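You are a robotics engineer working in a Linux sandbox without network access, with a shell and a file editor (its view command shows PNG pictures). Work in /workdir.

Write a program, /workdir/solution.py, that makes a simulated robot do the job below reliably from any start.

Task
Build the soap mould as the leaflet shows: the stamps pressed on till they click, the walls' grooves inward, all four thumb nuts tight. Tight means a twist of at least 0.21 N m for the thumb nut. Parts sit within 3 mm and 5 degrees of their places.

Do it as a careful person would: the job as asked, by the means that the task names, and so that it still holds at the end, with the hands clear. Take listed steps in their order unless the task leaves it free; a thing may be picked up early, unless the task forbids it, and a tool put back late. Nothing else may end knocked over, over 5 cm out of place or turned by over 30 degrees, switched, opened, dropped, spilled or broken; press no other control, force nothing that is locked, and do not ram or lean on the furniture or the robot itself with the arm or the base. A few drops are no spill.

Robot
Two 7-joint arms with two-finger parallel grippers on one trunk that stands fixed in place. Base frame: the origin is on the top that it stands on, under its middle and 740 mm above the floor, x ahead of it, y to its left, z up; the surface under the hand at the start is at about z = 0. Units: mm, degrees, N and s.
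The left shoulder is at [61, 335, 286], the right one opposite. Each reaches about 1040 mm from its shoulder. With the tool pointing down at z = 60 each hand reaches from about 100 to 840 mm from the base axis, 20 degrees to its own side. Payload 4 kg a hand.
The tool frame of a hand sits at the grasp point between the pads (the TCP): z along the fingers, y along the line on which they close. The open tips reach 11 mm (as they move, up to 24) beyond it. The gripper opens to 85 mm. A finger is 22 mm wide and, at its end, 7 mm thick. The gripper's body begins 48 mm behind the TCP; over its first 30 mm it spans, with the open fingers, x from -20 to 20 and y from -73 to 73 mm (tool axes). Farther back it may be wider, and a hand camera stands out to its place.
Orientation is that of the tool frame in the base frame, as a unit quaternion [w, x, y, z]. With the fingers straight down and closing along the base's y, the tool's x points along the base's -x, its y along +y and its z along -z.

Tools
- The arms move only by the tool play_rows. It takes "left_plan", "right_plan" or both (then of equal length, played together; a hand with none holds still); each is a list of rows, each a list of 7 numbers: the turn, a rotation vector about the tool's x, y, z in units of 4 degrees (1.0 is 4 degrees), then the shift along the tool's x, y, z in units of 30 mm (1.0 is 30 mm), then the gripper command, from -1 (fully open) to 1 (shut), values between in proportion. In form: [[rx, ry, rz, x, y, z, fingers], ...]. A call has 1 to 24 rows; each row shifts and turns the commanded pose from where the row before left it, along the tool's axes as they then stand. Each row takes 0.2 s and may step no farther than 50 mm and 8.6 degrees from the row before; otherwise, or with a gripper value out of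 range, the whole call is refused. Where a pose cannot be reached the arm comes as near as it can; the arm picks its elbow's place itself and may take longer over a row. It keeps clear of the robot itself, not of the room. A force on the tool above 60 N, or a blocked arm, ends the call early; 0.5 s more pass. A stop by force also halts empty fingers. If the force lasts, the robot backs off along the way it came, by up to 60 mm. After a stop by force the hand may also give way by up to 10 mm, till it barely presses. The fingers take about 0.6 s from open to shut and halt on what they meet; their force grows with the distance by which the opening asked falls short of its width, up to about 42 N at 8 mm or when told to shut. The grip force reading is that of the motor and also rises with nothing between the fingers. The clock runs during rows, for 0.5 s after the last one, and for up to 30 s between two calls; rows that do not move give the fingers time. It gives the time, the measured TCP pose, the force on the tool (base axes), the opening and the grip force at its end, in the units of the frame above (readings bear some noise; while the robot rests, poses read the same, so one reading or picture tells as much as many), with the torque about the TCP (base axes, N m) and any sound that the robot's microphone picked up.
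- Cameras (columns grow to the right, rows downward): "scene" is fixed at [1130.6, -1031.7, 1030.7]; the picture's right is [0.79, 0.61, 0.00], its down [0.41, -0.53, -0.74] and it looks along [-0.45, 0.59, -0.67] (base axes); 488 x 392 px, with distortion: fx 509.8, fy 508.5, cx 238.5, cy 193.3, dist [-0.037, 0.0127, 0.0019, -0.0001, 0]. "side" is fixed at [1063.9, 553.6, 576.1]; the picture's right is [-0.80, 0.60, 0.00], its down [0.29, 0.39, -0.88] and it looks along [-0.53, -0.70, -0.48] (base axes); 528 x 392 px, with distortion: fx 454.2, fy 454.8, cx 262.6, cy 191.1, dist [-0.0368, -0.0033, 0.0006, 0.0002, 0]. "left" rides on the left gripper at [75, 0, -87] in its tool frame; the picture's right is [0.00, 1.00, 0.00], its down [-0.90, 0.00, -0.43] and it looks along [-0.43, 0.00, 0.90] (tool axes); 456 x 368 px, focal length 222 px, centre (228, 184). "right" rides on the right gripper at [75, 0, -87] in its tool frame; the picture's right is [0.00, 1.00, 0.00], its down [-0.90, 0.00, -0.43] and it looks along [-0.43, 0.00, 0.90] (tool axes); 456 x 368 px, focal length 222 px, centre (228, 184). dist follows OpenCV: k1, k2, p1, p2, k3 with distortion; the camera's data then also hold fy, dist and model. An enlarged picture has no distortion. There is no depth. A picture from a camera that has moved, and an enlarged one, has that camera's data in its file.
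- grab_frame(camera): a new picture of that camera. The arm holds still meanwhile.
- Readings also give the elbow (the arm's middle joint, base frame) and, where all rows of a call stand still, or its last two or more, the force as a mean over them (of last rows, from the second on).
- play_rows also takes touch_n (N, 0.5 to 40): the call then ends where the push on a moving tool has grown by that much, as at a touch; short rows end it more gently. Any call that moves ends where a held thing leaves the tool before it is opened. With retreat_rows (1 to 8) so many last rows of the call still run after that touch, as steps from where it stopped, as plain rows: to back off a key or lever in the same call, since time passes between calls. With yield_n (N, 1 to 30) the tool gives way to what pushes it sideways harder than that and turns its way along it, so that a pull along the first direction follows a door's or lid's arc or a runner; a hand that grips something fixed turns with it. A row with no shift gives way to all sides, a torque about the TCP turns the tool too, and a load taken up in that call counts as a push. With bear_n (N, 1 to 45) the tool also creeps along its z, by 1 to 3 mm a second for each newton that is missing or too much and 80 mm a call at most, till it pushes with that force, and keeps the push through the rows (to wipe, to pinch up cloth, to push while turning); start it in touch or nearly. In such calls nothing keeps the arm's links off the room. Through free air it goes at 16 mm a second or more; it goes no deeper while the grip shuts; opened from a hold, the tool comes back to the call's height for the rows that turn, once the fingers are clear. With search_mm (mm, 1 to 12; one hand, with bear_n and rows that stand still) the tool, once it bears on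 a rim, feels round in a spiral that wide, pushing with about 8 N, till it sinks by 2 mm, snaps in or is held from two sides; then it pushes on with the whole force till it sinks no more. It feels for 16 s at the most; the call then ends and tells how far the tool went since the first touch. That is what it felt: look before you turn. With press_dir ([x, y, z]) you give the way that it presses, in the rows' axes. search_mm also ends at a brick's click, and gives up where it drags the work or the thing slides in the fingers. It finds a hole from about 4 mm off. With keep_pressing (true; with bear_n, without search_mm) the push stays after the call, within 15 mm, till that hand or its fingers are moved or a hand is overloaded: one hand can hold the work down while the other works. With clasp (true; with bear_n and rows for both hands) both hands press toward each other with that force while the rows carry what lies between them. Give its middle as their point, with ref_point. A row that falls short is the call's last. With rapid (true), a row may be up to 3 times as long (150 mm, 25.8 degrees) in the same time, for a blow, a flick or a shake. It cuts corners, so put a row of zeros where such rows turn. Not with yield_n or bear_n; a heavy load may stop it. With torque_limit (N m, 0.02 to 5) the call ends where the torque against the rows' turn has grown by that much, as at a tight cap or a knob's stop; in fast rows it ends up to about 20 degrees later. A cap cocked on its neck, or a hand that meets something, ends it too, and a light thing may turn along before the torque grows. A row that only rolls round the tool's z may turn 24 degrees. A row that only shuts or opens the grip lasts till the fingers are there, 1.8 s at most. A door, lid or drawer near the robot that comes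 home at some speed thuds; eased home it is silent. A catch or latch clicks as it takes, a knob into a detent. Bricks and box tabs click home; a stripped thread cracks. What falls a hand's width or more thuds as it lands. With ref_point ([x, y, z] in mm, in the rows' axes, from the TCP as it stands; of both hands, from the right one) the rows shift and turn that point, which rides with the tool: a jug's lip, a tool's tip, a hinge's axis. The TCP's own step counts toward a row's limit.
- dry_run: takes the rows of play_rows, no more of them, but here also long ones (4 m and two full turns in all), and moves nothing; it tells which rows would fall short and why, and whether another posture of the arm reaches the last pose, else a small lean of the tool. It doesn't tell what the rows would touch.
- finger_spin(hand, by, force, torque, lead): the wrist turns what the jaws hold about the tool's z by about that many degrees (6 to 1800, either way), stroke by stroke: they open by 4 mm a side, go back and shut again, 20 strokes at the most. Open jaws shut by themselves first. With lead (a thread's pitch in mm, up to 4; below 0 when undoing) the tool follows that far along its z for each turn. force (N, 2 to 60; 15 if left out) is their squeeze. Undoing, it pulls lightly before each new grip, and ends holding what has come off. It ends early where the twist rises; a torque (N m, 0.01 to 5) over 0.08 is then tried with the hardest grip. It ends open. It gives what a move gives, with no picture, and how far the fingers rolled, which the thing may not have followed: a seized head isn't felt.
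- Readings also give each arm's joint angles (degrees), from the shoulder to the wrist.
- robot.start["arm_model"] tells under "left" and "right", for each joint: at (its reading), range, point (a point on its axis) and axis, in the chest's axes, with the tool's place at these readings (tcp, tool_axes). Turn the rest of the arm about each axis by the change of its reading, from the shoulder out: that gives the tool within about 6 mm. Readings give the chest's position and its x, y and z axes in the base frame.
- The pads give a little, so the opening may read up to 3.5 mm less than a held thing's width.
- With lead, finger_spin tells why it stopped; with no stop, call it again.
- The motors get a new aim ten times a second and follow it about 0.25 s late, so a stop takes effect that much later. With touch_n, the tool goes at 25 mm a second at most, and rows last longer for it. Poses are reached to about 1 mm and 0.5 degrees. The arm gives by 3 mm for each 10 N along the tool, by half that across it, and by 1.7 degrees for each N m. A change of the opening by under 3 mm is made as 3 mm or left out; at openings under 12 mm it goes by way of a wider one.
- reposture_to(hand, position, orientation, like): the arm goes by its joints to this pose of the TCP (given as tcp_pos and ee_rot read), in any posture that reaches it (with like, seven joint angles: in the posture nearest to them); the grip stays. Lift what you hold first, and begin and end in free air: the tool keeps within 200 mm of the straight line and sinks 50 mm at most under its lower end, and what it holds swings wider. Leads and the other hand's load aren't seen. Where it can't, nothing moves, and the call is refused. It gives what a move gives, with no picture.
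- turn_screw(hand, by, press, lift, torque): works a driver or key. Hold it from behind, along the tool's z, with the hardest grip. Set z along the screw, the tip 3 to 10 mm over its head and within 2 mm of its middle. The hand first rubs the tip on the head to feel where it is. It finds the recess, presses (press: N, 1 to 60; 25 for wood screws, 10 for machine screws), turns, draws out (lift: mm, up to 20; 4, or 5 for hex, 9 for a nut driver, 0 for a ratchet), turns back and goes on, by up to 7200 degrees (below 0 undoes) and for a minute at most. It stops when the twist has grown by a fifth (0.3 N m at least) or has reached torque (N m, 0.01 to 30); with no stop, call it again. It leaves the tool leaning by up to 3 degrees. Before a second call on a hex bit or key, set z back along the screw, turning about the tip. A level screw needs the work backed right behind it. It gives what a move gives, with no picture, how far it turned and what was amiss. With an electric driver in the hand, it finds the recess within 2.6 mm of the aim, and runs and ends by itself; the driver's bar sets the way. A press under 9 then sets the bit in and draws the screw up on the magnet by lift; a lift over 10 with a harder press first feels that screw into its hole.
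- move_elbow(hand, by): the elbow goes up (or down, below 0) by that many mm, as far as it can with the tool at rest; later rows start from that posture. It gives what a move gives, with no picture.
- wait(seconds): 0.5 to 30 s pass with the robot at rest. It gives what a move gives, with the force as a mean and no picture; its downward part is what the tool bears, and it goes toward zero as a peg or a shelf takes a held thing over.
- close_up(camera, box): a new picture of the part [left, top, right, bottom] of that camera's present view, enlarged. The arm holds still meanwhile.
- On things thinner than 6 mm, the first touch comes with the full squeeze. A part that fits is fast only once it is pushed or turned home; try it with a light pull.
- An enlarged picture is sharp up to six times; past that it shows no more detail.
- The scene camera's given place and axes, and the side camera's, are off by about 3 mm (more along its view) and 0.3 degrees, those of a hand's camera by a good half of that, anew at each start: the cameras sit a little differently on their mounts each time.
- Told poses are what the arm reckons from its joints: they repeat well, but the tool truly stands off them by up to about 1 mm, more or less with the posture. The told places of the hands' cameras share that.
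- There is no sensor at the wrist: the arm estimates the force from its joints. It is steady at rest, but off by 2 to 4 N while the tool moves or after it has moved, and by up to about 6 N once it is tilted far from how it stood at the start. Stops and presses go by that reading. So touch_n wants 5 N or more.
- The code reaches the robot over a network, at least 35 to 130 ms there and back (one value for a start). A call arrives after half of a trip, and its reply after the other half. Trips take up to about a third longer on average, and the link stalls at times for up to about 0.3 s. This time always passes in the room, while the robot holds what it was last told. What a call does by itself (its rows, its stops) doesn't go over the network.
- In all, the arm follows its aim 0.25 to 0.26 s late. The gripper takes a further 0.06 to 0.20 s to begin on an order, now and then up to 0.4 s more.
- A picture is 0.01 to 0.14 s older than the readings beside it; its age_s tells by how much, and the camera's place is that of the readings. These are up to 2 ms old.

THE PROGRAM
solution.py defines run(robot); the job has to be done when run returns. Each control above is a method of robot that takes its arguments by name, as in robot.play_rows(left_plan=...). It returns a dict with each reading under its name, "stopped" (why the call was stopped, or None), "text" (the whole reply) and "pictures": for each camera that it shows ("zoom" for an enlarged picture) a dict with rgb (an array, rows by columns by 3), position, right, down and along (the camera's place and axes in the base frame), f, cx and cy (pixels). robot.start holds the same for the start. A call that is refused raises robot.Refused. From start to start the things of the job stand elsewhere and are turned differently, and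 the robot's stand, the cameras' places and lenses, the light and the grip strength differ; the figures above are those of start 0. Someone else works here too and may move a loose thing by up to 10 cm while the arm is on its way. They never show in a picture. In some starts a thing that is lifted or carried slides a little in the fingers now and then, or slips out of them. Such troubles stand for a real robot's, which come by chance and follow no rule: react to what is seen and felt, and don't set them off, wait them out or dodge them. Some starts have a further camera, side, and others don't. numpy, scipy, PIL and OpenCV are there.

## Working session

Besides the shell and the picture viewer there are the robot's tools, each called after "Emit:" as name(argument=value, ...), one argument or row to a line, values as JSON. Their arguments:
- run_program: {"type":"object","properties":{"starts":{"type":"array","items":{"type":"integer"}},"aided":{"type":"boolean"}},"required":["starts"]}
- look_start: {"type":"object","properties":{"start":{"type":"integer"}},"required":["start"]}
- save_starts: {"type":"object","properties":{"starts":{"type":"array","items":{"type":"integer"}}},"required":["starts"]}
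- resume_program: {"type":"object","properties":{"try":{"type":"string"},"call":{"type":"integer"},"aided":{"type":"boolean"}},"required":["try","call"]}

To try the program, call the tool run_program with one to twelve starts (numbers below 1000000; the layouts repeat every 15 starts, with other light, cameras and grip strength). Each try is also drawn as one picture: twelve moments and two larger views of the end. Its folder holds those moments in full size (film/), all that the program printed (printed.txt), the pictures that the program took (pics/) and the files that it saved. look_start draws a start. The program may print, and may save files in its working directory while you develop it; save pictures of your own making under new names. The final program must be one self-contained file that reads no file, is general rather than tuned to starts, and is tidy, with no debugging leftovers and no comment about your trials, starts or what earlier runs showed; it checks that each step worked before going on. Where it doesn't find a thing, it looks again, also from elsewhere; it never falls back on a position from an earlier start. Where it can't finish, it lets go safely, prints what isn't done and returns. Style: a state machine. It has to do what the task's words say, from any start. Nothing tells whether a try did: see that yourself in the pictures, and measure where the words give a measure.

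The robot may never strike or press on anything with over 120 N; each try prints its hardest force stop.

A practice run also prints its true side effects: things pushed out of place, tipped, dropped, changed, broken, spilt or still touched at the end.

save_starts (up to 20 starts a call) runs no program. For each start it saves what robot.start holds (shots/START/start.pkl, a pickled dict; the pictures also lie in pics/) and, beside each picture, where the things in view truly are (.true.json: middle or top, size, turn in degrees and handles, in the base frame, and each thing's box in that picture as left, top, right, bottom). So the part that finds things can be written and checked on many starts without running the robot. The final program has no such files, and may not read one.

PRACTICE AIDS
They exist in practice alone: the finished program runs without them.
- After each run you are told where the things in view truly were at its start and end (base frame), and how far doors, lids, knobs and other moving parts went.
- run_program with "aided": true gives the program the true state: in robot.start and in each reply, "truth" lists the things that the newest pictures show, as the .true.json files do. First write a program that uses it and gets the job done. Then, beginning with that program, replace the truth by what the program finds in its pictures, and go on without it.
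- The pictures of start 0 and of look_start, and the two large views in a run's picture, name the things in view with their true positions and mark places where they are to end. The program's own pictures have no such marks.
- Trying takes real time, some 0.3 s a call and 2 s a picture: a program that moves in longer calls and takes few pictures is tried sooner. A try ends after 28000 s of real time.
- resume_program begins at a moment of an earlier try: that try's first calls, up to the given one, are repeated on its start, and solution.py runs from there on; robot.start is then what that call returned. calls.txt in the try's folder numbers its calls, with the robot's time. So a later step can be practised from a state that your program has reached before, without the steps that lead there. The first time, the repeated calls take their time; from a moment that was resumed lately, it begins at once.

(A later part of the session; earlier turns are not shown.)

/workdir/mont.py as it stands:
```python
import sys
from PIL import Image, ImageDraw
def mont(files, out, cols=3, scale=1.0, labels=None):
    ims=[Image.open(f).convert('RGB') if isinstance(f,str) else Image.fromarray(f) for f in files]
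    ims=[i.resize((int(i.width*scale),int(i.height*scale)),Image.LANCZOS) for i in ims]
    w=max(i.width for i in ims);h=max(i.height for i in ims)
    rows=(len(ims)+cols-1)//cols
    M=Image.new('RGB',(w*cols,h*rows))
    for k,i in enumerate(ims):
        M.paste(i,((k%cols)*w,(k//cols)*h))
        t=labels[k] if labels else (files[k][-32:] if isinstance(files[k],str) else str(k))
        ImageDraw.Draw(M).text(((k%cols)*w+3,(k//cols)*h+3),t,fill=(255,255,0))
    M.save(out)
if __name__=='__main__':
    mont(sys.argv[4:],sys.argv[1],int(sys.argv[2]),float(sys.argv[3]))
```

```bash
cd /workdir; cat src/30_picture.py src/40_shapes.py src/45_kinds.py
```

```text
# ---------------------------------------------------------------- pictures

CLEAR_EDGE = 0.03
DIRECTIONS = 16


def direction_index(ways):
    return np.round(np.arctan2(ways[..., 1], ways[..., 0]) / np.pi * DIRECTIONS).astype(int) % DIRECTIONS


def camera_pose(data):
    axes = np.array([data["right"], data["down"], data["along"]], float).T
    return pose(data["position"], Rotation.from_matrix(axes).as_matrix())


def lookup(image, pixels):
    """Values of an image at pixel positions of any shape, zero outside."""
    flat = np.asarray(pixels, np.float32).reshape(-1, 2)
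    grid = np.zeros((-(-max(len(flat), 1) // 1024) * 1024, 2), np.float32)
    grid[:len(flat)] = flat
    values = cv2.remap(image, grid.reshape(-1, 1024, 2), None, cv2.INTER_LINEAR)
    return values.reshape(len(grid), -1)[:len(flat)].reshape(pixels.shape[:-1] + image.shape[2:])


class Lens:
    """A hand camera: its told place on the tool, its true place seen from there, and its colour cast."""

    def __init__(self, mount):
        self.mount, self.fix = mount, np.eye(4)
        self.grey = np.array([0.04, 0.08], np.float32)


class Picture:
    """A picture without distortion, with the camera and the hand as they stood."""

    def __init__(self, data, lens, reading, opening):
        self.rgb = np.asarray(data["rgb"])
        self.focal = float(data["f"])
        self.centre = np.array([data["cx"], data["cy"]], float) - 0.5
        self.size = np.array(self.rgb.shape[1::-1], float)
        self.told, self.lens, self.reading, self.opening = camera_pose(data), lens, reading, opening
        smooth = cv2.GaussianBlur(self.rgb.astype(np.float32), (0, 0), 0.9)
        level = cv2.GaussianBlur(smooth.mean(2), (0, 0), 4)[..., None] + 40
        self.slope_u = cv2.Scharr(smooth, cv2.CV_32F, 1, 0, scale=1 / 32) / level
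        self.slope_v = cv2.Scharr(smooth, cv2.CV_32F, 0, 1, scale=1 / 32) / level

    @property
    def camera(self):
        return self.told @ self.lens.fix

    @property
    def tool(self):
        """The tool's pose, which the camera's data give more finely than the arm's reading."""
        return self.told @ inverse(self.lens.mount)

    @property
    def eye(self):
        return self.camera[:3, 3]

    def project(self, points):
        """Pixels and depths of points."""
        local = apply(inverse(self.camera), points)
        depth = np.maximum(local[..., 2], 1.0)
        return self.centre + self.focal * local[..., :2] / depth[..., None], depth

    def holds(self, pixels, margin=2):
        return ((pixels >= margin) & (pixels <= self.size - 1 - margin)).all(-1)

    def misses(self, points, others=()):
        """Whether each point lies outside the picture, or behind the hand or one of the placed shapes."""
        missed = ~self.holds(self.project(points)[0], 4)
        for shape, place, grow in [(gripper_shape(round(self.opening)), self.tool, 1.0), *((*o, -0.5) for o in others)]:
            back = inverse(place)
            missed[~missed] = shape.hides(apply(back, points[~missed]), apply(back, self.eye), grow)
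        return missed

    def rays(self, pixels):
        flat = (np.asarray(pixels, float) - self.centre) / self.focal
        return unit(np.concatenate([flat, np.ones_like(flat[..., :1])], -1) @ self.camera[:3, :3].T)

    def edge_strength(self, pixels, normals):
        """Relative change of colour across the normals, less the change along the edge."""
        du, dv = lookup(self.slope_u, pixels), lookup(self.slope_v, pixels)
        across = du * normals[..., :1] + dv * normals[..., 1:]
        along = dv * normals[..., :1] - du * normals[..., 1:]
        return np.sqrt((across ** 2).sum(-1)), np.sqrt((along ** 2).sum(-1))

    def edge_maps(self):
        """For each of several edge directions, how clearly each pixel lies on such an edge (0 to 255)."""
        uu, uv, vv = ((a * b).sum(2) for a, b in itertools.combinations_with_replacement((self.slope_u, self.slope_v), 2))
        maps = []
        for angle in np.arange(DIRECTIONS) * np.pi / DIRECTIONS:
            c, s = math.cos(angle), math.sin(angle)
            along = np.maximum(uu * c * c + 2 * uv * c * s + vv * s * s, 0)
            strength = np.maximum(np.sqrt(np.maximum(uu + vv - along, 0)) - np.sqrt(along) - 0.004, 0)
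            maps.append((255 * strength / (strength + CLEAR_EDGE)).astype(np.uint8))
        return np.array(maps)

    def line_marks(self, starts, ends, count):
        """For lines in space: the summed edge marks of so many points on each, and how many are in view."""
        a, b = self.project(starts)[0].astype(np.float32), self.project(ends)[0].astype(np.float32)
        way = b - a
        pixels = a[..., None, :] + way[..., None, :] * ((np.arange(count, dtype=np.float32) + 0.5) / count)[:, None]
        inside = self.holds(pixels)
        column, row = np.moveaxis((pixels * inside[..., None] + 0.5).astype(np.int32), -1, 0)
        marks = self.edge_maps[direction_index(way)[..., None], row, column]
        return (marks * inside).sum(-1) / 255, inside.sum(-1)

    def chroma(self):
        """The logarithms of red over green and of green over blue."""
        logs = np.log(cv2.GaussianBlur(self.rgb.astype(np.float32), (0, 0), 0.7) + 4)
        return logs[..., :2] - logs[..., 1:]

    def tint(self, colour, pixels):
        """How well (0 to 1) the pixels match a colour, given as a range of chroma and a tolerance."""
        low, high, tolerance = colour
        chroma = lookup(self.chroma, pixels) - self.lens.grey
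        off = np.maximum(np.maximum(low - chroma, chroma - high), 0)
        return np.exp(-0.5 * (off ** 2).sum(-1) / tolerance ** 2) * self.holds(pixels)

# ---------------------------------------------------------------- shapes

class Shape:
    """Boxes (low, high) and upright drums (x, y, radius, foot, top), with the edges to look for."""

    def __init__(self, boxes=(), drums=(), lines=(), rings=(), spacing=3.0):
        self.boxes = np.array(boxes, float).reshape(-1, 2, 3)
        self.drums = np.array(drums, float).reshape(-1, 5)
        self.spacing = spacing
        points, tangents = [np.zeros((0, 3))], [np.zeros((0, 3))]
        for a, b in np.array(lines, float).reshape(-1, 2, 3):
            count = max(2, round(np.linalg.norm(b - a) / spacing))
            points.append(a + (b - a) * ((np.arange(count) + 0.5) / count)[:, None])
            tangents.append(np.tile(unit(b - a), (count, 1)))
        for x, y, z, radius in rings:
            angles = np.linspace(0, 2 * np.pi, max(14, round(2 * np.pi * radius / spacing)), endpoint=False)
            outward = np.stack([np.cos(angles), np.sin(angles), 0 * angles], 1)
            points.append([x, y, z] + radius * outward)
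            tangents.append(np.cross(Z, outward))
        self.points, self.tangents = np.concatenate(points), np.concatenate(tangents)
        corners = [*self.boxes.reshape(-1, 3)]
        for x, y, radius, foot, top in self.drums:
            corners += [(x - radius, y - radius, foot), (x + radius, y + radius, top)]
        self.low, self.high = np.min(corners, 0), np.max(corners, 0)

    def edges(self, eye):
        """Points on the edges that an eye (in the shape's frame) sees, and their directions."""
        points, tangents = [self.points], [self.tangents]
        for x, y, radius, foot, top in self.drums:
            toward = eye[:2] - (x, y)
            if np.linalg.norm(toward) < 0.2 * abs(eye[2] - top) + radius:
                continue
            count = max(2, round((top - foot) / self.spacing))
            heights = foot + (top - foot) * (np.arange(count) + 0.5) / count
            for side in (-1, 1):
                angle = math.atan2(toward[1], toward[0]) + side * math.acos(radius / np.linalg.norm(toward))
                points.append([x + radius * math.cos(angle), y + radius * math.sin(angle), 0] + heights[:, None] * Z)
                tangents.append(np.tile(Z, (count, 1)))
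        points, tangents = np.concatenate(points), np.concatenate(tangents)
        seen = ~self.hides(points, eye, -0.15)
        return points[seen], tangents[seen]

    def hides(self, points, eye, grow=0.0):
        """Whether the shape, grown a little, lies between each point and the eye."""
        way = eye - points
        way = np.where(np.abs(way) < 1e-6, 1e-6, way)[:, None]
        start = points[:, None]
        hidden = np.zeros(len(points), bool)
        if len(self.boxes):
            a, b = (self.boxes[:, 0] - grow - start) / way, (self.boxes[:, 1] + grow - start) / way
            enter, leave = np.minimum(a, b).max(-1), np.maximum(a, b).min(-1)
            hidden |= ((leave > np.maximum(enter, 0)) & (enter < 1)).any(1)
        if len(self.drums):
            offset = start[..., :2] - self.drums[:, :2]
            speed = (way[..., :2] ** 2).sum(-1)
            nearest = -(offset * way[..., :2]).sum(-1) / speed
            half = nearest ** 2 - ((offset ** 2).sum(-1) - (self.drums[:, 2] + grow) ** 2) / speed
            root = np.sqrt(np.maximum(half, 0))
            a = (self.drums[:, 3] - grow - start[..., 2]) / way[..., 2]
            b = (self.drums[:, 4] + grow - start[..., 2]) / way[..., 2]
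            enter, leave = np.maximum(nearest - root, np.minimum(a, b)), np.minimum(nearest + root, np.maximum(a, b))
            hidden |= ((half > 0) & (leave > np.maximum(enter, 0)) & (enter < 1)).any(1)
        return hidden

    def distance(self, points):
        """Distance of each point from the shape, below 0 inside."""
        points = points[..., None, :]
        gaps = [np.maximum(self.boxes[:, 0] - points, points - self.boxes[:, 1])]
        radial = np.linalg.norm(points[..., :2] - self.drums[:, :2], axis=-1) - self.drums[:, 2]
        axial = np.maximum(self.drums[:, 3] - points[..., 2], points[..., 2] - self.drums[:, 4])
        gaps.append(np.stack([radial, axial, np.full_like(axial, -1e3)], -1))
        gaps = np.concatenate(gaps, -2)
        return (np.linalg.norm(np.maximum(gaps, 0), axis=-1) + np.minimum(gaps.max(-1), 0)).min(-1)

    @functools.cache
    def skin(self, spacing):
        """Points spread over the faces of all boxes and drums."""
        points = []
        for low, high in self.boxes:
            ticks = [np.linspace(a, b, max(2, math.ceil((b - a) / spacing) + 1)) for a, b in zip(low, high)]
            grid = np.stack(np.meshgrid(*ticks), -1).reshape(-1, 3)
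            points.append(grid[((grid == low) | (grid == high)).any(1)])
        for x, y, radius, foot, top in self.drums:
            levels = np.linspace(foot, top, max(2, math.ceil((top - foot) / spacing) + 1))
            circles = [(radius, z) for z in levels]
            circles += [(r, z) for r in np.arange(radius - spacing, 0, -spacing) for z in (foot, top)]
            for r, z in circles:
                angles = np.linspace(0, 2 * np.pi, max(6, round(2 * np.pi * r / spacing)), endpoint=False)
                points.append(np.stack([x + r * np.cos(angles), y + r * np.sin(angles), z + 0 * angles], 1))
        return np.concatenate(points)


def box_lines(low, high):
    corners = list(itertools.product(*zip(low, high)))
    return [(a, b) for a, b in itertools.combinations(corners, 2) if sum(p != q for p, q in zip(a, b)) == 1]


def wall_shape(half_length, half_thickness, depth, grooves, holes=()):
    """A wall with grooves (middle, width) down its +y face; they flare at the top."""
    back, face, floor, top = -half_thickness, half_thickness, half_thickness - depth, 22.5
    body = ((-half_length, back, -top), (half_length, floor, top))
    boxes = [body]
    lines = [line for line in box_lines(*body) if line[0][1] == back]
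    cuts = [-half_length] + [m + s * w / 2 for m, w in grooves for s in (-1, 1)] + [half_length]
    for left, right in zip(cuts[::2], cuts[1::2]):
        boxes.append(((left, floor - 1, -top), (right, face, top - 0.1)))
        flared = [x if abs(x) == half_length else x + s * GROOVE_FLARE for x, s in ((left, 1), (right, -1))]
        for z, ends in ((-top, (left, right)), (top, flared)):
            lines.append(((ends[0], face, z), (ends[1], face, z)))
            lines += [((x, floor + 0.6, z), (x, face - 0.6, z)) for x in ends]
        lines += [((x, face, -top), (x, face, top - GROOVE_FLARE)) for x in (left, right)]
    for middle, width in grooves:
        lines += [((middle - width / 2, floor, z), (middle + width / 2, floor, z)) for z in (-top, top)]
    rings = [(x, (back + floor) / 2, z, 3.6) for x in holes for z in (-top, top)]
    return Shape(boxes, lines=lines, rings=rings)


def divider_shape(half_length, notches, side):
    """A divider with notches in its upper (side 1) or lower (side -1) half."""
    cuts = [-half_length] + [m + s * SLOT / 2 for m in notches for s in (-1, 1)] + [half_length]
    spine = ((-half_length, -2, min(0, -21 * side)), (half_length, 2, max(0, -21 * side)))
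    boxes, lines = [spine], [line for line in box_lines(*spine) if line[0][2] or line[1][2]]
    for left, right in zip(cuts[::2], cuts[1::2]):
        tooth = ((left, -2, min(-side, 21 * side)), (right, 2, max(-side, 21 * side)))
        boxes.append(tooth)
        lines += [line for line in box_lines(*tooth) if max(abs(line[0][2]), abs(line[1][2])) > 1]
    return Shape(boxes, lines=lines)


def tip_reach(opening):
    """How far the finger tips reach beyond the TCP."""
    return -29.4 + 0.935 * math.sqrt(57.15 ** 2 - (opening / 2 - 5.1) ** 2)


@functools.cache
def gripper_shape(opening, with_camera=False):
    half, tip = opening / 2, tip_reach(opening)
    boxes = [((-20, -45, -100), (20, 45, -48))]
    if with_camera:
        boxes += [((35, -14, -125), (99, 14, -82)), ((35, -47, -177), (82, 47, -130)), ((-56, -25, -123), (-31, 25, -82))]
    for side in (-1, 1):
        for x, inner, outer, back, front in ((11, half, half + 7, tip - 37.5, tip),
                                             (8, half + 7, half + 15, tip - 42, tip - 6),
                                             (15, half - 1, half + 35, tip - 60, tip - 39),
                                             (19, min(half, 8), 64 + opening / 8, -97, tip - 58)):
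            ys = sorted((side * inner, side * outer))
            boxes.append(((-x, ys[0], back), (x, ys[1], front)))
    return Shape(boxes, [(0, 0, 38, -160, -98), (0, 0, 46, -330, -160)])


def pad_shape(opening):
    """The edges of the finger pads that the hand's own camera sees."""
    half, tip = opening / 2 + 0.13, tip_reach(opening) - 0.1
    lines = []
    for side in (-1, 1):
        lines += [((11, side * (half + y), tip - 35), (11, side * (half + y), tip - 7)) for y in (0, 1.57, 6.64)]
        lines += [((-5, side * half, tip), (5, side * half, tip)),
                  ((-11, side * half, tip - 25), (-11, side * half, tip - 8)),
                  ((11, side * (half + 2), tip - 37.5), (11, side * (half + 6), tip - 37.5))]
    return Shape([((-1, -1, -50), (1, 1, -49))], lines=lines, spacing=1.5)


GROOVE_FLARE, SLOT = 1.5, 5.3
MAT_TOP, BASE_TOP, PEG_TOP, ROD_TOP = 14.0, 32.0, 37.3, 105.0
WALL_TOP, BAR_TOP = BASE_TOP + 45, BASE_TOP + 57
MAT_LOW, MAT_HIGH = (-112.5, -389.5, 0.0), (216.0, 390.0, MAT_TOP)
PEGS = [(x, y) for x in (-39.0, 39.0) for y in (-56.0, 0.0, 56.0)]
RODS = [(x, y) for x in (-89.0, 89.0) for y in (-108.0, 108.0)]
PLATE = ((-104.8, -129.9, MAT_TOP), (104.8, 129.9, BASE_TOP - 1))
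BAR_BOX = ((-102, -18, -6), (102, 18, 6))

BASE = Shape([PLATE], [(x, y, 3, BASE_TOP, ROD_TOP - 1) for x, y in RODS],
             [line for line in box_lines(*PLATE) if min(line[0][2], line[1][2]) > MAT_TOP],
             [(x, y, PEG_TOP, 2.75) for x, y in PEGS] + [(x, y, ROD_TOP, 2) for x, y in RODS], spacing=5)
MAT = Shape([(MAT_LOW, MAT_HIGH)], lines=[line for line in box_lines(MAT_LOW, MAT_HIGH) if line[0][2]], spacing=10)
LONG_WALL = wall_shape(122, 10.5, 5, [(-88, 13.4), (-28, SLOT), (28, SLOT), (88, 13.4)], (-108, 108))
SHORT_WALL = wall_shape(79.5, 6, 4, [(0, SLOT)])
LONG_DIVIDER = divider_shape(85, (-28, 28), 1)
CROSS_DIVIDER = divider_shape(79.5, (0,), -1)
BAR = Shape([BAR_BOX], lines=box_lines(*BAR_BOX), rings=[(x, 0, z, 3.8) for x in (-89, 89) for z in (-6, 6)])
STAMP = Shape(drums=[(0, 0, 15, -6, 5.2)], rings=[(0, 0, -6, 15), (0, 0, 5.2, 15), (0, 0, -6, 6)], spacing=2)
NUT = Shape(drums=[(0, 0, 14, -4.5, 4.5), (0, 0, 8, -9.5, -4)], spacing=1.5,
            rings=[(0, 0, 4.5, 14), (0, 0, -4.5, 14), (0, 0, 4.5, 3.3), (0, 0, -9.5, 8), (0, 0, -9.5, 4.65)])

# ---------------------------------------------------------------- the kit, as the leaflet shows it

HALF_TURNS = (np.eye(4), spun(Y * 180), spun(Z * 180), spun(X * 180))
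YELLOW = ((0.08, 0.75), (0.5, 3.0), 0.07)


@dataclasses.dataclass(frozen=True, eq=False)
class Kind:
    """A sort of part.

    seats: where such parts belong, in the kit frame. entry: how far above its seat a part first meets
    the rest. twins: the half turns that leave it the same. colour: as Picture.tint takes it.
    """

    name: str
    shape: Shape
    colour: tuple
    seats: list
    entry: float
    twins: tuple = HALF_TURNS[:1]

    @property
    def is_round(self):
        return not len(self.shape.boxes)


def seat(x, y, z, yaw=0.0):
    return pose((x, y, z), turn(Z * yaw))


def stamp_kind(name, colour, pegs):
    return Kind(f"{name} stamp", STAMP, colour, [seat(x, y, BASE_TOP + 6) for x, y in pegs], 5.5)


STAMPS = [stamp_kind("honey", YELLOW, [(-39, -56), (39, 56)]),
          stamp_kind("mint", ((-0.9, 0.4), (-0.4, 0.9), 0.08), [(-39, 0), (39, 0)]),
          stamp_kind("lavender", ((0.2, -0.8), (0.55, -0.35), 0.08), [(-39, 56), (39, -56)])]
SLABS = [Kind("long wall", LONG_WALL, ((0.3, 0.22), (0.42, 0.36), 0.04),
              [seat(86.5, 0, BASE_TOP + 22.5, 90), seat(-86.5, 0, BASE_TOP + 22.5, -90)], ROD_TOP - BASE_TOP),
         Kind("short wall", SHORT_WALL, ((0.2, 0.37), (0.36, 0.55), 0.04),
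              [seat(0, 88, BASE_TOP + 22.5, 180), seat(0, -88, BASE_TOP + 22.5)], 45.0),
         Kind("long divider", LONG_DIVIDER, ((-0.06, -0.05), (0.12, 0.2), 0.04),
              [seat(0, 0, BASE_TOP + 21, 90)], 45.0, HALF_TURNS[::2]),
         Kind("cross divider", CROSS_DIVIDER, ((-0.65, -0.04), (-0.3, 0.07), 0.05),
              [seat(0, 28, BASE_TOP + 21), seat(0, -28, BASE_TOP + 21)], 45.0, HALF_TURNS[::2]),
         Kind("clamp bar", BAR, ((-0.27, 0.15), (-0.12, 0.32), 0.04),
              [seat(0, 108, WALL_TOP + 6), seat(0, -108, WALL_TOP + 6)], ROD_TOP - WALL_TOP, HALF_TURNS)]
NUTS = Kind("thumb nut", NUT, YELLOW, [seat(x, y, BAR_TOP + 9.5) for x, y in RODS], ROD_TOP - BAR_TOP)
STEPS = [STAMPS, *([kind] for kind in SLABS), [NUTS]]
```

```bash
cd /workdir; cat src/50_fitting.py src/55_finding.py; cat dev/env.py; cat /tmp/a.py
```

```text
# ---------------------------------------------------------------- fitting shapes to pictures

def seen_edges(shape, place, picture, others):
    """Edge points of a placed shape that the picture shows, in the shape's frame."""
    points, tangents = shape.edges(apply(inverse(place), picture.eye))
    seen = ~picture.misses(apply(place, points), others)
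    return points[seen], tangents[seen]


def edge_geometry(points, tangents, place, picture):
    """Pixels, edge normals, pixels per mm, and how a step of the shape or the camera moves each edge."""
    relative = inverse(picture.camera) @ place
    local = apply(relative, points)
    ray = local / local[:, 2:]
    plane = np.cross(ray, tangents @ relative[:3, :3].T)
    plane /= np.maximum(np.linalg.norm(plane[:, :2], axis=1, keepdims=True), 1e-9)
    scale = picture.focal / local[:, 2]
    pull = plane * scale[:, None]
    push = pull @ relative[:3, :3]
    jacobian = np.concatenate([push, np.radians(np.cross(points, push)), -pull, -np.radians(np.cross(local, pull))], 1)
    return picture.centre + picture.focal * ray[:, :2], plane[:, :2], scale, jacobian


def nearest_edges(picture, pixels, normals, reach):
    """For each pixel the offset along its normal to the likeliest edge within reach, and its merit."""
    steps = np.arange(-math.ceil(reach.max()) - 1, math.ceil(reach.max()) + 2)
    sideways = normals[:, ::-1] * (1, -1)
    spots = pixels[:, None] + steps[:, None] * normals[:, None]
    across, along = np.mean([picture.edge_strength(spots + s * sideways[:, None], normals[:, None])
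                             for s in (-1.0, 1.0)], 0)
    before, middle, after = across[:, :-2], across[:, 1:-1], across[:, 2:]
    strength = np.maximum(middle - along[:, 1:-1] - 0.004, 0)
    merit = strength / (strength + CLEAR_EDGE) * (middle >= before) * (middle > after)
    best = (merit * np.exp(-1.5 * (steps[1:-1] / reach[:, None]) ** 2)).argmax(1)
    pick = np.arange(len(best)), best
    between = 0.5 * (before - after)[pick] / np.minimum((before - 2 * middle + after)[pick], -1e-9)
    return steps[1:-1][best] + np.clip(between, -0.5, 0.5), merit[pick]


def match_edges(picture, points, tangents, place, span):
    """One row for each edge point: its jacobian (12), its offset, its weight and the reach searched."""
    pixels, normals, scale, jacobian = edge_geometry(points, tangents, place, picture)
    limit = np.clip(span * scale, 1.5, 40)
    offsets, merit = nearest_edges(picture, pixels, normals, limit)
    return np.column_stack([jacobian, offsets, merit / (1 + (0.3 * scale) ** 2), limit])


def robust_step(jacobian, rows, doubt, drift):
    """The step that best closes the offsets of matched edges, with little heed to stray matches."""
    offsets, merit, limit = rows[:, -3:].T
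    prior, step = 1 / np.asarray(doubt, float) ** 2, np.zeros(len(doubt))
    for width in (0.8, 0.5, 0.35):
        weight = merit / (1 + ((offsets - jacobian @ step) / (width * limit)) ** 2) ** 2
        step = np.linalg.solve(jacobian.T * weight @ jacobian + np.diag(prior),
                               jacobian.T @ (weight * offsets) - prior * drift)
    return step


def fit_edges(shape, start, pictures, others=(), reach=3.0, doubt=(5, 5, 5, 5, 5, 5), rounds=7):
    """Moves a shape till its edges lie on those in the pictures.

    doubt tells how far the start may be off, along and about the shape's axes.
    """
    place = start
    for count, span in enumerate(np.geomspace(reach, min(reach, 0.5), rounds)):
        if count in (0, rounds // 2):
            views = [(picture, *seen_edges(shape, place, picture, others)) for picture in pictures]
            views = [view for view in views if len(view[1])]
        if not views:
            break
        rows = np.concatenate([match_edges(*view, place, span) for view in views])
        place = nudged(place, robust_step(rows[:, :6], rows, doubt, step_between(start, place)))
    return place


def edge_support(shape, place, pictures, others=(), slack=0.4):
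    """The share (0 to 1) of a placed shape's edges that the pictures bear out, and their number."""
    marks = [np.zeros(0)]
    for picture in pictures:
        points, tangents = seen_edges(shape, place, picture, others)
        if len(points):
            pixels, normals, scale, _ = edge_geometry(points, tangents, place, picture)
            limit = np.maximum(slack * scale, 1.0)
            offsets, merit = nearest_edges(picture, pixels, normals, limit)
            marks.append(np.minimum(1.8 * merit, 1) * np.exp(-0.5 * (offsets / limit) ** 2))
    marks = np.concatenate(marks)
    return marks.sum() / (len(marks) + 5), len(marks)


def calibrate(lens, kit, base_pictures, finger_pictures):
    """Finds how a hand camera truly sits, from its own finger pads and the base. Gives the base's pose."""
    lens.mount = mean_pose([inverse(picture.reading) @ picture.told for picture in base_pictures + finger_pictures])
    pads, pad_slack, base = pad_shape(finger_pictures[0].opening), np.eye(4), kit
    doubt = (2, 2, 2, 0.2, 0.2, 0.2) + (0.1, 0.1, 0.1, 0.1, 0.1, 0.1) + (5, 5, 1, 0.1, 0.1, 2)
    lens.fix = find_pads(lens, pads, finger_pictures)
    for span in (4, 3, 2, 1.4, 1, 0.7, 0.5, 0.5):
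        views = [(p, *pads.edges(lens.mount[:3, 3]), p.tool @ pad_slack, min(span, 0.7)) for p in finger_pictures]
        views += [(p, *seen_edges(BASE, base, p, ()), base, span) for p in base_pictures]
        rows = [match_edges(*view) if len(view[1]) else np.zeros((0, 15)) for view in views]
        on_pad = np.concatenate([np.full((len(r), 1), i < len(finger_pictures)) for i, r in enumerate(rows)])
        rows = np.concatenate(rows)
        jacobian = np.column_stack([rows[:, 6:12], rows[:, :6] * on_pad, rows[:, :6] * ~on_pad])
        rows[:, 13] *= np.where(on_pad[:, 0], 1.0, 0.1)
        drift = np.r_[step_between(np.eye(4), lens.fix), step_between(np.eye(4), pad_slack), step_between(kit, base)]
        step = robust_step(jacobian, rows, doubt, drift)
        lens.fix, pad_slack, base = nudged(lens.fix, step[:6]), nudged(pad_slack, step[6:12]), nudged(base, step[12:])
    return base


def find_pads(lens, pads, pictures):
    """The shift of the camera under which the pads' edges fall best on those in the pictures."""
    lens.fix = np.eye(4)
    shifts = np.stack(np.meshgrid(*[np.arange(-6, 6.1, 0.4)] * 2, np.arange(-6, 6.1, 1.0)), -1).reshape(-1, 3)
    score = -0.05 * (shifts ** 2).sum(1)
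    for picture in pictures:
        _, normals, _, _ = edge_geometry(pads.points, pads.tangents, picture.tool, picture)
        points = apply(picture.tool, pads.points) - (shifts @ picture.camera[:3, :3].T)[:, None]
        across, _ = picture.edge_strength(picture.project(points)[0], normals)
        score += (across / (across + CLEAR_EDGE)).sum(1)
    return pose(shifts[score.argmax()])

# ---------------------------------------------------------------- finding things in pictures

SEARCH_LOW, SEARCH_HIGH = np.array([-330.0, -640.0]), np.array([300.0, 600.0])


def picture_lines(picture, shortest):
    """The rays through both ends of each straight line in a picture."""
    grey = cv2.cvtColor(picture.rgb, cv2.COLOR_RGB2GRAY)
    detector = cv2.createLineSegmentDetector(quant=1.0)
    found = [detector.detect(image)[0] for image in (grey, np.clip(128 + 150 * picture.chroma[..., 0], 0, 255).astype(np.uint8))]
    lines = np.concatenate([np.zeros((0, 2, 2))] + [f.reshape(-1, 2, 2) for f in found if f is not None])
    return picture.rays(lines[np.linalg.norm(lines[:, 1] - lines[:, 0], axis=1) > shortest])


def at_height(picture, rays, heights):
    return picture.eye + rays * ((heights - picture.eye[2]) / np.minimum(rays[..., 2], -0.05))[..., None]


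def box_marks(half, places, pictures):
    """For many poses of a box, how well (0 to 1) the pictures show its long edges and its short ones."""
    signs = np.array([np.insert(pair, axis, 0) for axis in range(3) for pair in itertools.product((-1, 1), repeat=2)])
    reach = (signs == 0) * half
    ends = [np.einsum("nij,ej->nei", places[:, :3, :3], signs * half + s * reach) + places[:, None, :3, 3] for s in (-1, 1)]
    marks, counts = np.zeros((2, len(places), 12))
    for picture in pictures:
        eye = np.einsum("nji,nj->ni", places[:, :3, :3], picture.eye - places[:, :3, 3])
        facing = (eye[:, None] * signs > half + 20).any(-1)
        for edges, count in ((slice(0, 4), 14), (slice(4, 12), 3)):
            mark, seen = picture.line_marks(ends[0][:, edges], ends[1][:, edges], count)
            marks[:, edges] += mark * facing[:, edges]
            counts[:, edges] += seen * facing[:, edges]
    return marks[:, :4].sum(1) / (counts[:, :4].sum(1) + 8), marks[:, 4:].sum(1) / (counts[:, 4:].sum(1) + 4)


def find_base(pictures):
    """The kit frame, from the edges of the base and of the mat under it. None if they aren't seen."""
    half = np.array([*PLATE[1][:2], 0.0])
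    places = []
    for picture in pictures:
        for a, b in at_height(picture, picture_lines(picture, 35), PLATE[1][2]):
            if not 60 < np.linalg.norm(b - a) < 290:
                continue
            for axis, side in itertools.product((0, 1), (-1, 1)):
                frame = pose((a + b) / 2, turn(Z * (heading(b - a) - 90 * axis)))
                room = max(half[axis] - np.linalg.norm(b - a) / 2, 0) + 6
                places += [frame @ pose(np.roll([slide, side * half[1 - axis]], axis).tolist() + [0])
                           for slide in np.arange(-room, room, 2.5)]
    if not places:
        return None
    places = np.array(places)
    corners = np.array([(-1, -1, 0), (1, -1, 0), (1, 1, 0), (-1, 1, 0)]) * half
    corners = np.einsum("nij,ej->nei", places[:, :3, :3], corners) + places[:, None, :3, 3]
    marks, counts = np.sum([p.line_marks(corners, np.roll(corners, 1, 1), 12) for p in pictures], 0)
    score = np.sqrt(marks / (counts + 3)).sum(1)
    tried, best = [], (0.75, None)
    for place in places[np.argsort(-score)[:400]]:
        if len(tried) < 12 and all(np.linalg.norm(place[:3, 3] - other) > 6 for other in tried):
            tried.append(place[:3, 3])
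            kit = fit_edges(BASE, shifted(place, -Z * PLATE[1][2]), pictures, reach=6, doubt=(8, 8, 1, 0.1, 0.1, 4))
            for option in (kit, kit @ spun(Z * 180)):
                support = sum(edge_support(shape, option, pictures, slack=2.5)[0] for shape in (BASE, MAT))
                best = max(best, (support, option), key=lambda entry: entry[0])
    return best[1]


def measure_grey(lens, kit, pictures):
    """Takes the camera's colour cast from the grey mat."""
    spots = np.stack(np.meshgrid(np.arange(-105, 210, 8.0), np.arange(-385, 385, 8.0), MAT_TOP), -1).reshape(-1, 3)
    pixels = [picture.project(apply(kit, spots))[0] for picture in pictures]
    chroma = np.concatenate([lookup(p.chroma, where[p.holds(where)]) for p, where in zip(pictures, pixels)])
    for width in (0.25, 0.15, 0.08):
        near = np.linalg.norm(chroma - lens.grey, axis=1) < width
        if near.sum() > 50:
            lens.grey = np.median(chroma[near], 0)


def lines_in_space(pictures, kit, known):
    """Straight edges above the table that several pictures agree on and no known shape explains."""
    heights, rises = np.meshgrid(np.arange(-2, 125, 2.0), np.linspace(-1, 1, 25) * np.abs(np.linspace(-1, 1, 25)) ** 0.5)
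    lines = []
    for picture in pictures:
        others = [p for p in pictures if 40 < np.linalg.norm(p.eye - picture.eye) < 420]
        for rays in picture_lines(picture, 30):
            rough = at_height(picture, rays, np.full(2, 35.0))
            middle = apply(inverse(kit), rough.mean(0))[:2]
            if not others or (middle < SEARCH_LOW).any() or (middle > SEARCH_HIGH).any():
                continue
            near = [p for p in others if p.holds(p.project(rough)[0], -20).any()]
            rise = (rises * min(0.2 * np.linalg.norm(rough[1] - rough[0]), 36)).ravel()
            starts, ends = (at_height(picture, ray, heights.ravel() + s * rise) for ray, s in zip(rays, (-1, 1)))
            marks, counts = sum((np.array(p.line_marks(starts, ends, 8)) for p in near), np.zeros((2, len(rise))))
            score = marks / (counts + 6) - 0.04 * np.abs(rises.ravel())
            for _ in range(2):
                best = score.argmax()
                if score[best] > 0.2:
                    lines.append((score[best], starts[best], ends[best]))
                score = np.where(np.abs(heights.ravel() - heights.ravel()[best]) > 8, score - 0.03, 0)
    kept = []
    for _, a, b in sorted(lines, key=lambda line: -line[0] * np.linalg.norm(line[2] - line[1]) ** 0.3):
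        spots = np.linspace(a, b, 5)
        if spots[2, 2] < 3 or any(shape.distance(apply(inverse(place), spots)).max() < 2.5 for shape, place in known):
            continue
        if not any(np.linalg.norm(np.cross(spots - p, unit(q - p)), axis=1).max() < 2.5
                   and np.linalg.norm(spots[2] - (p + q) / 2) < 0.5 * np.linalg.norm(q - p) for p, q in kept):
            kept.append((a, b))
    return kept


def colour_share(kind, place, pictures, others=()):
    """How much of the surface of a placed part has the colour of its kind in the pictures."""
    skin = kind.shape.skin(6.0 if kind.is_round else 9.0) * (0.97, 0.8, 0.9)
    marks = [np.zeros(1)]
    for picture in pictures:
        seen = apply(place, skin[~picture.misses(apply(place, skin), others)])
        marks.append(picture.tint(kind.colour, picture.project(seen)[0]))
    return np.concatenate(marks).mean()


def slab_guess(kind, a, b, pictures, kit):
    """The likeliest pose of a slab that has the line from a to b as one of its long edges, with a score."""
    half = kind.shape.high
    room = half[0] - np.linalg.norm(b - a) / 2 + 8
    if room < 0:
        return 0.0, None
    along = unit(b - a)
    across = unit(np.cross(Z, along))
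    frame = pose((a + b) / 2, np.column_stack([along, across, np.cross(along, across)]))
    places = np.array([frame @ spun(X * roll) @ pose((0, side * half[1], -half[2]))
                       for roll in range(0, 360, 10) for side in (-1, 1)])
    middles = places[:, :3, 3]
    foot = middles[:, 2] - np.abs(places[:, 2, 1:3]) @ half[1:]
    tints = sum(p.tint(kind.colour, p.project(middles[:, None] + np.linspace(a - b, b - a, 5) * 0.4)[0]).mean(1) for p in pictures)
    seen = sum(p.holds(p.project(middles)[0]) for p in pictures)
    score = (box_marks(np.array([half[0] - room + 8, *half[1:]]), places, pictures)[0]
             * (foot > -4) * np.minimum(2 * tints / (seen + 0.1), 1) * (1 - 0.3 * np.abs(places[:, 2, 1] * places[:, 2, 2])))
    if score.max() < 0.12:
        return 0.0, None
    places = np.array([place @ pose(X * slide) for place in places[np.argsort(-score)[:3]]
                       for slide in np.arange(-room, room + 1, 1.5)])
    long_edges, short_edges = box_marks(half, places, pictures)
    score = long_edges + 0.7 * short_edges
    return score.max(), places[score.argmax()]


def fit_slab(kind, guess, pictures, others, reach=3.0):
    """Fits a slab to the pictures in each way round that it could lie. Gives its edge support and pose."""
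    doubt = (5, 3, 3, 6, 2, 2)
    place = guess
    for span in (reach, 1.5):
        options = [place @ flip for flip in HALF_TURNS]
        place = max(options, key=lambda option: edge_support(kind.shape, option, pictures, others, span / 2)[0])
        place = fit_edges(kind.shape, place, pictures, others, span, doubt, rounds=5)
    return max(((edge_support(kind.shape, place @ flip, pictures, others)[0], place @ flip) for flip in HALF_TURNS),
               key=lambda entry: entry[0])


def overlap(shape, place, others):
    """How deep a placed shape reaches into any of the others."""
    points = apply(place, shape.skin(8.0))
    return max([0.0] + [-other.distance(apply(inverse(where), points)).min() for other, where in others])


def views_of(point, pictures, margin=-40):
    return [picture for picture in pictures if picture.holds(picture.project(point)[0], margin)]


def find_slabs(wanted, pictures, kit, known):
    """Poses for the slabs wanted (a count for each kind), as a list of kind and pose."""
    guesses = []
    for a, b in lines_in_space(pictures, kit, known):
        views = views_of((a + b) / 2, pictures)
        guesses += [(*slab_guess(kind, a, b, views, kit), kind) for kind in wanted]
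    guesses = sorted((guess for guess in guesses if guess[0] > 0.3), key=lambda guess: -guess[0])
    fits, tried = [], []
    for _, guess, kind in guesses:
        alike = [place for other, place in tried if other is kind]
        if len(alike) >= 6 + 6 * wanted[kind] or any(np.linalg.norm(guess[:3, 3] - place[:3, 3]) < 4 for place in alike):
            continue
        views = views_of(guess[:3, 3], pictures)
        _, place = fit_slab(kind, guess, views, ())
        tried += [(kind, guess), (kind, place)][:1]
        support = edge_support(kind.shape, place, views, known, 0.8)[0]
        fits.append((support + 0.3 * min(colour_share(kind, place, views, known), 0.8), kind, place))
    found = []
    for score, kind, place in sorted(fits, key=lambda fit: -fit[0]):
        placed = [(other.shape, where) for other, where in found]
        if (score > 0.6 and sum(other is kind for other, _ in found) < wanted[kind]
                and overlap(kind.shape, place, [*known, *placed]) < 2.5
                and all(np.linalg.norm(place[:3, 3] - where[:3, 3]) > 8 for _, where in placed)):
            found.append((kind, place))
            DEBUG.append((kind.name, score))
    return found
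import glob,pickle,sys,json,time
sys.path.insert(0,'/workdir')
from mont import mont
for _f in sorted(glob.glob('/workdir/src/[0-9]*.py')): exec(compile(open(_f).read(),_f,'exec'))
np.set_printoptions(precision=2, suppress=True, linewidth=200)
def load(f): return pickle.load(open(f,'rb'))
def survey(run):
    d=load(f'/workdir/runs/{run}/survey.pkl')
    d['lens']={n:Lens(m) for n,m in d['mount'].items()}
    for p in d['pics']: p['pic']=Picture(p['data'],d['lens'][p['hand']],p['tool'],p['opening'])
    b=[t for t in d['truth'] if 'base' in t['name']][0]
    d['kit']=pose(np.array(b['centre'])*[1,1,0],turn(Z*(b['yaw']-90)))
    return d
def draw(pic,items,scale=1,others=()):
    im=cv2.resize(pic.rgb,None,fx=scale,fy=scale,interpolation=cv2.INTER_CUBIC)
    for k,(sh,T) in enumerate(items):
        pts,_=seen_edges(sh,T,pic,others); uv=(pic.project(apply(T,pts))[0]+.5)*scale-.5
        for u,v in np.round(uv).astype(int): im[max(v,0):v+1+(scale>1),max(u,0):u+1+(scale>1)]=[(255,0,255),(0,255,255),(0,0,255)][k%3]
    return im
def rawpic(f):
    d=load(f); C=camera_pose(d); M=pose([75,0,-87],turn([-20,-20,88.45])); return Picture(d,Lens(M),C@inverse(M),85)
RUNS=[f'008_start{s}' for s in (0,7,8,9,12,13)]
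def calibrated(run):
    d=survey(run); Ks=[]
    for n in('right','left'):
        ps=[p for p in d['pics'] if p['hand']==n]
        Ks.append(calibrate(d['lens'][n],d['kit'],[p['pic'] for p in ps if p['tag']!='finger'],[p['pic'] for p in ps if p['tag']=='finger']))
    d['K']=mean_pose(Ks); d['views']=[p['pic'] for p in d['pics'] if p['tag'] not in('finger','first')]; return d
DEBUG=[]
def match_truth(d,kind,T):
    key=kind.name.replace(' wall',' mould wall').replace(' stamp',' soap stamp')
    c=[(np.linalg.norm(np.array(t['centre'])-T[:3,3]),t) for t in d['truth'] if t['name']==key]
    return min(c,key=lambda e:e[0]) if c else (0,dict(tilt=-1,yaw=0))
exec(open('/workdir/dev/env.py').read())
for r in RUNS:
    d=survey(r); t=time.time(); K=find_base([p['pic'] for p in d['pics'] if p['tag']=='first']); print(r,step_between(d['kit'],K) if K is not None else None,time.time()-t)
    d=calibrated(r); K=d['K']
    for n,l in d['lens'].items(): measure_grey(l,K,[p for p in d['views'] if p.lens is l])
    t=time.time(); known=[(BASE,K),(MAT,K)]
    n=len(lines_in_space(d['views'],K,known)); t1=time.time()
    DEBUG.clear(); F=find_slabs({k:len(k.seats) for k in SLABS},d['views'],K,known); print('  lines',n,round(t1-t,1),round(time.time()-t1,1))
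    for (k,T),dbg in zip(F,DEBUG):
        e,tt=match_truth(d,k,T); print(f"   {k.name:14s} {dbg[1]:.2f} err {e:.1f} tilt {angle_between(T[:3,2],Z):.0f}/{tt['tilt']} yaw {wrap(heading(T[:3,0])-tt['yaw']):.0f}")
```

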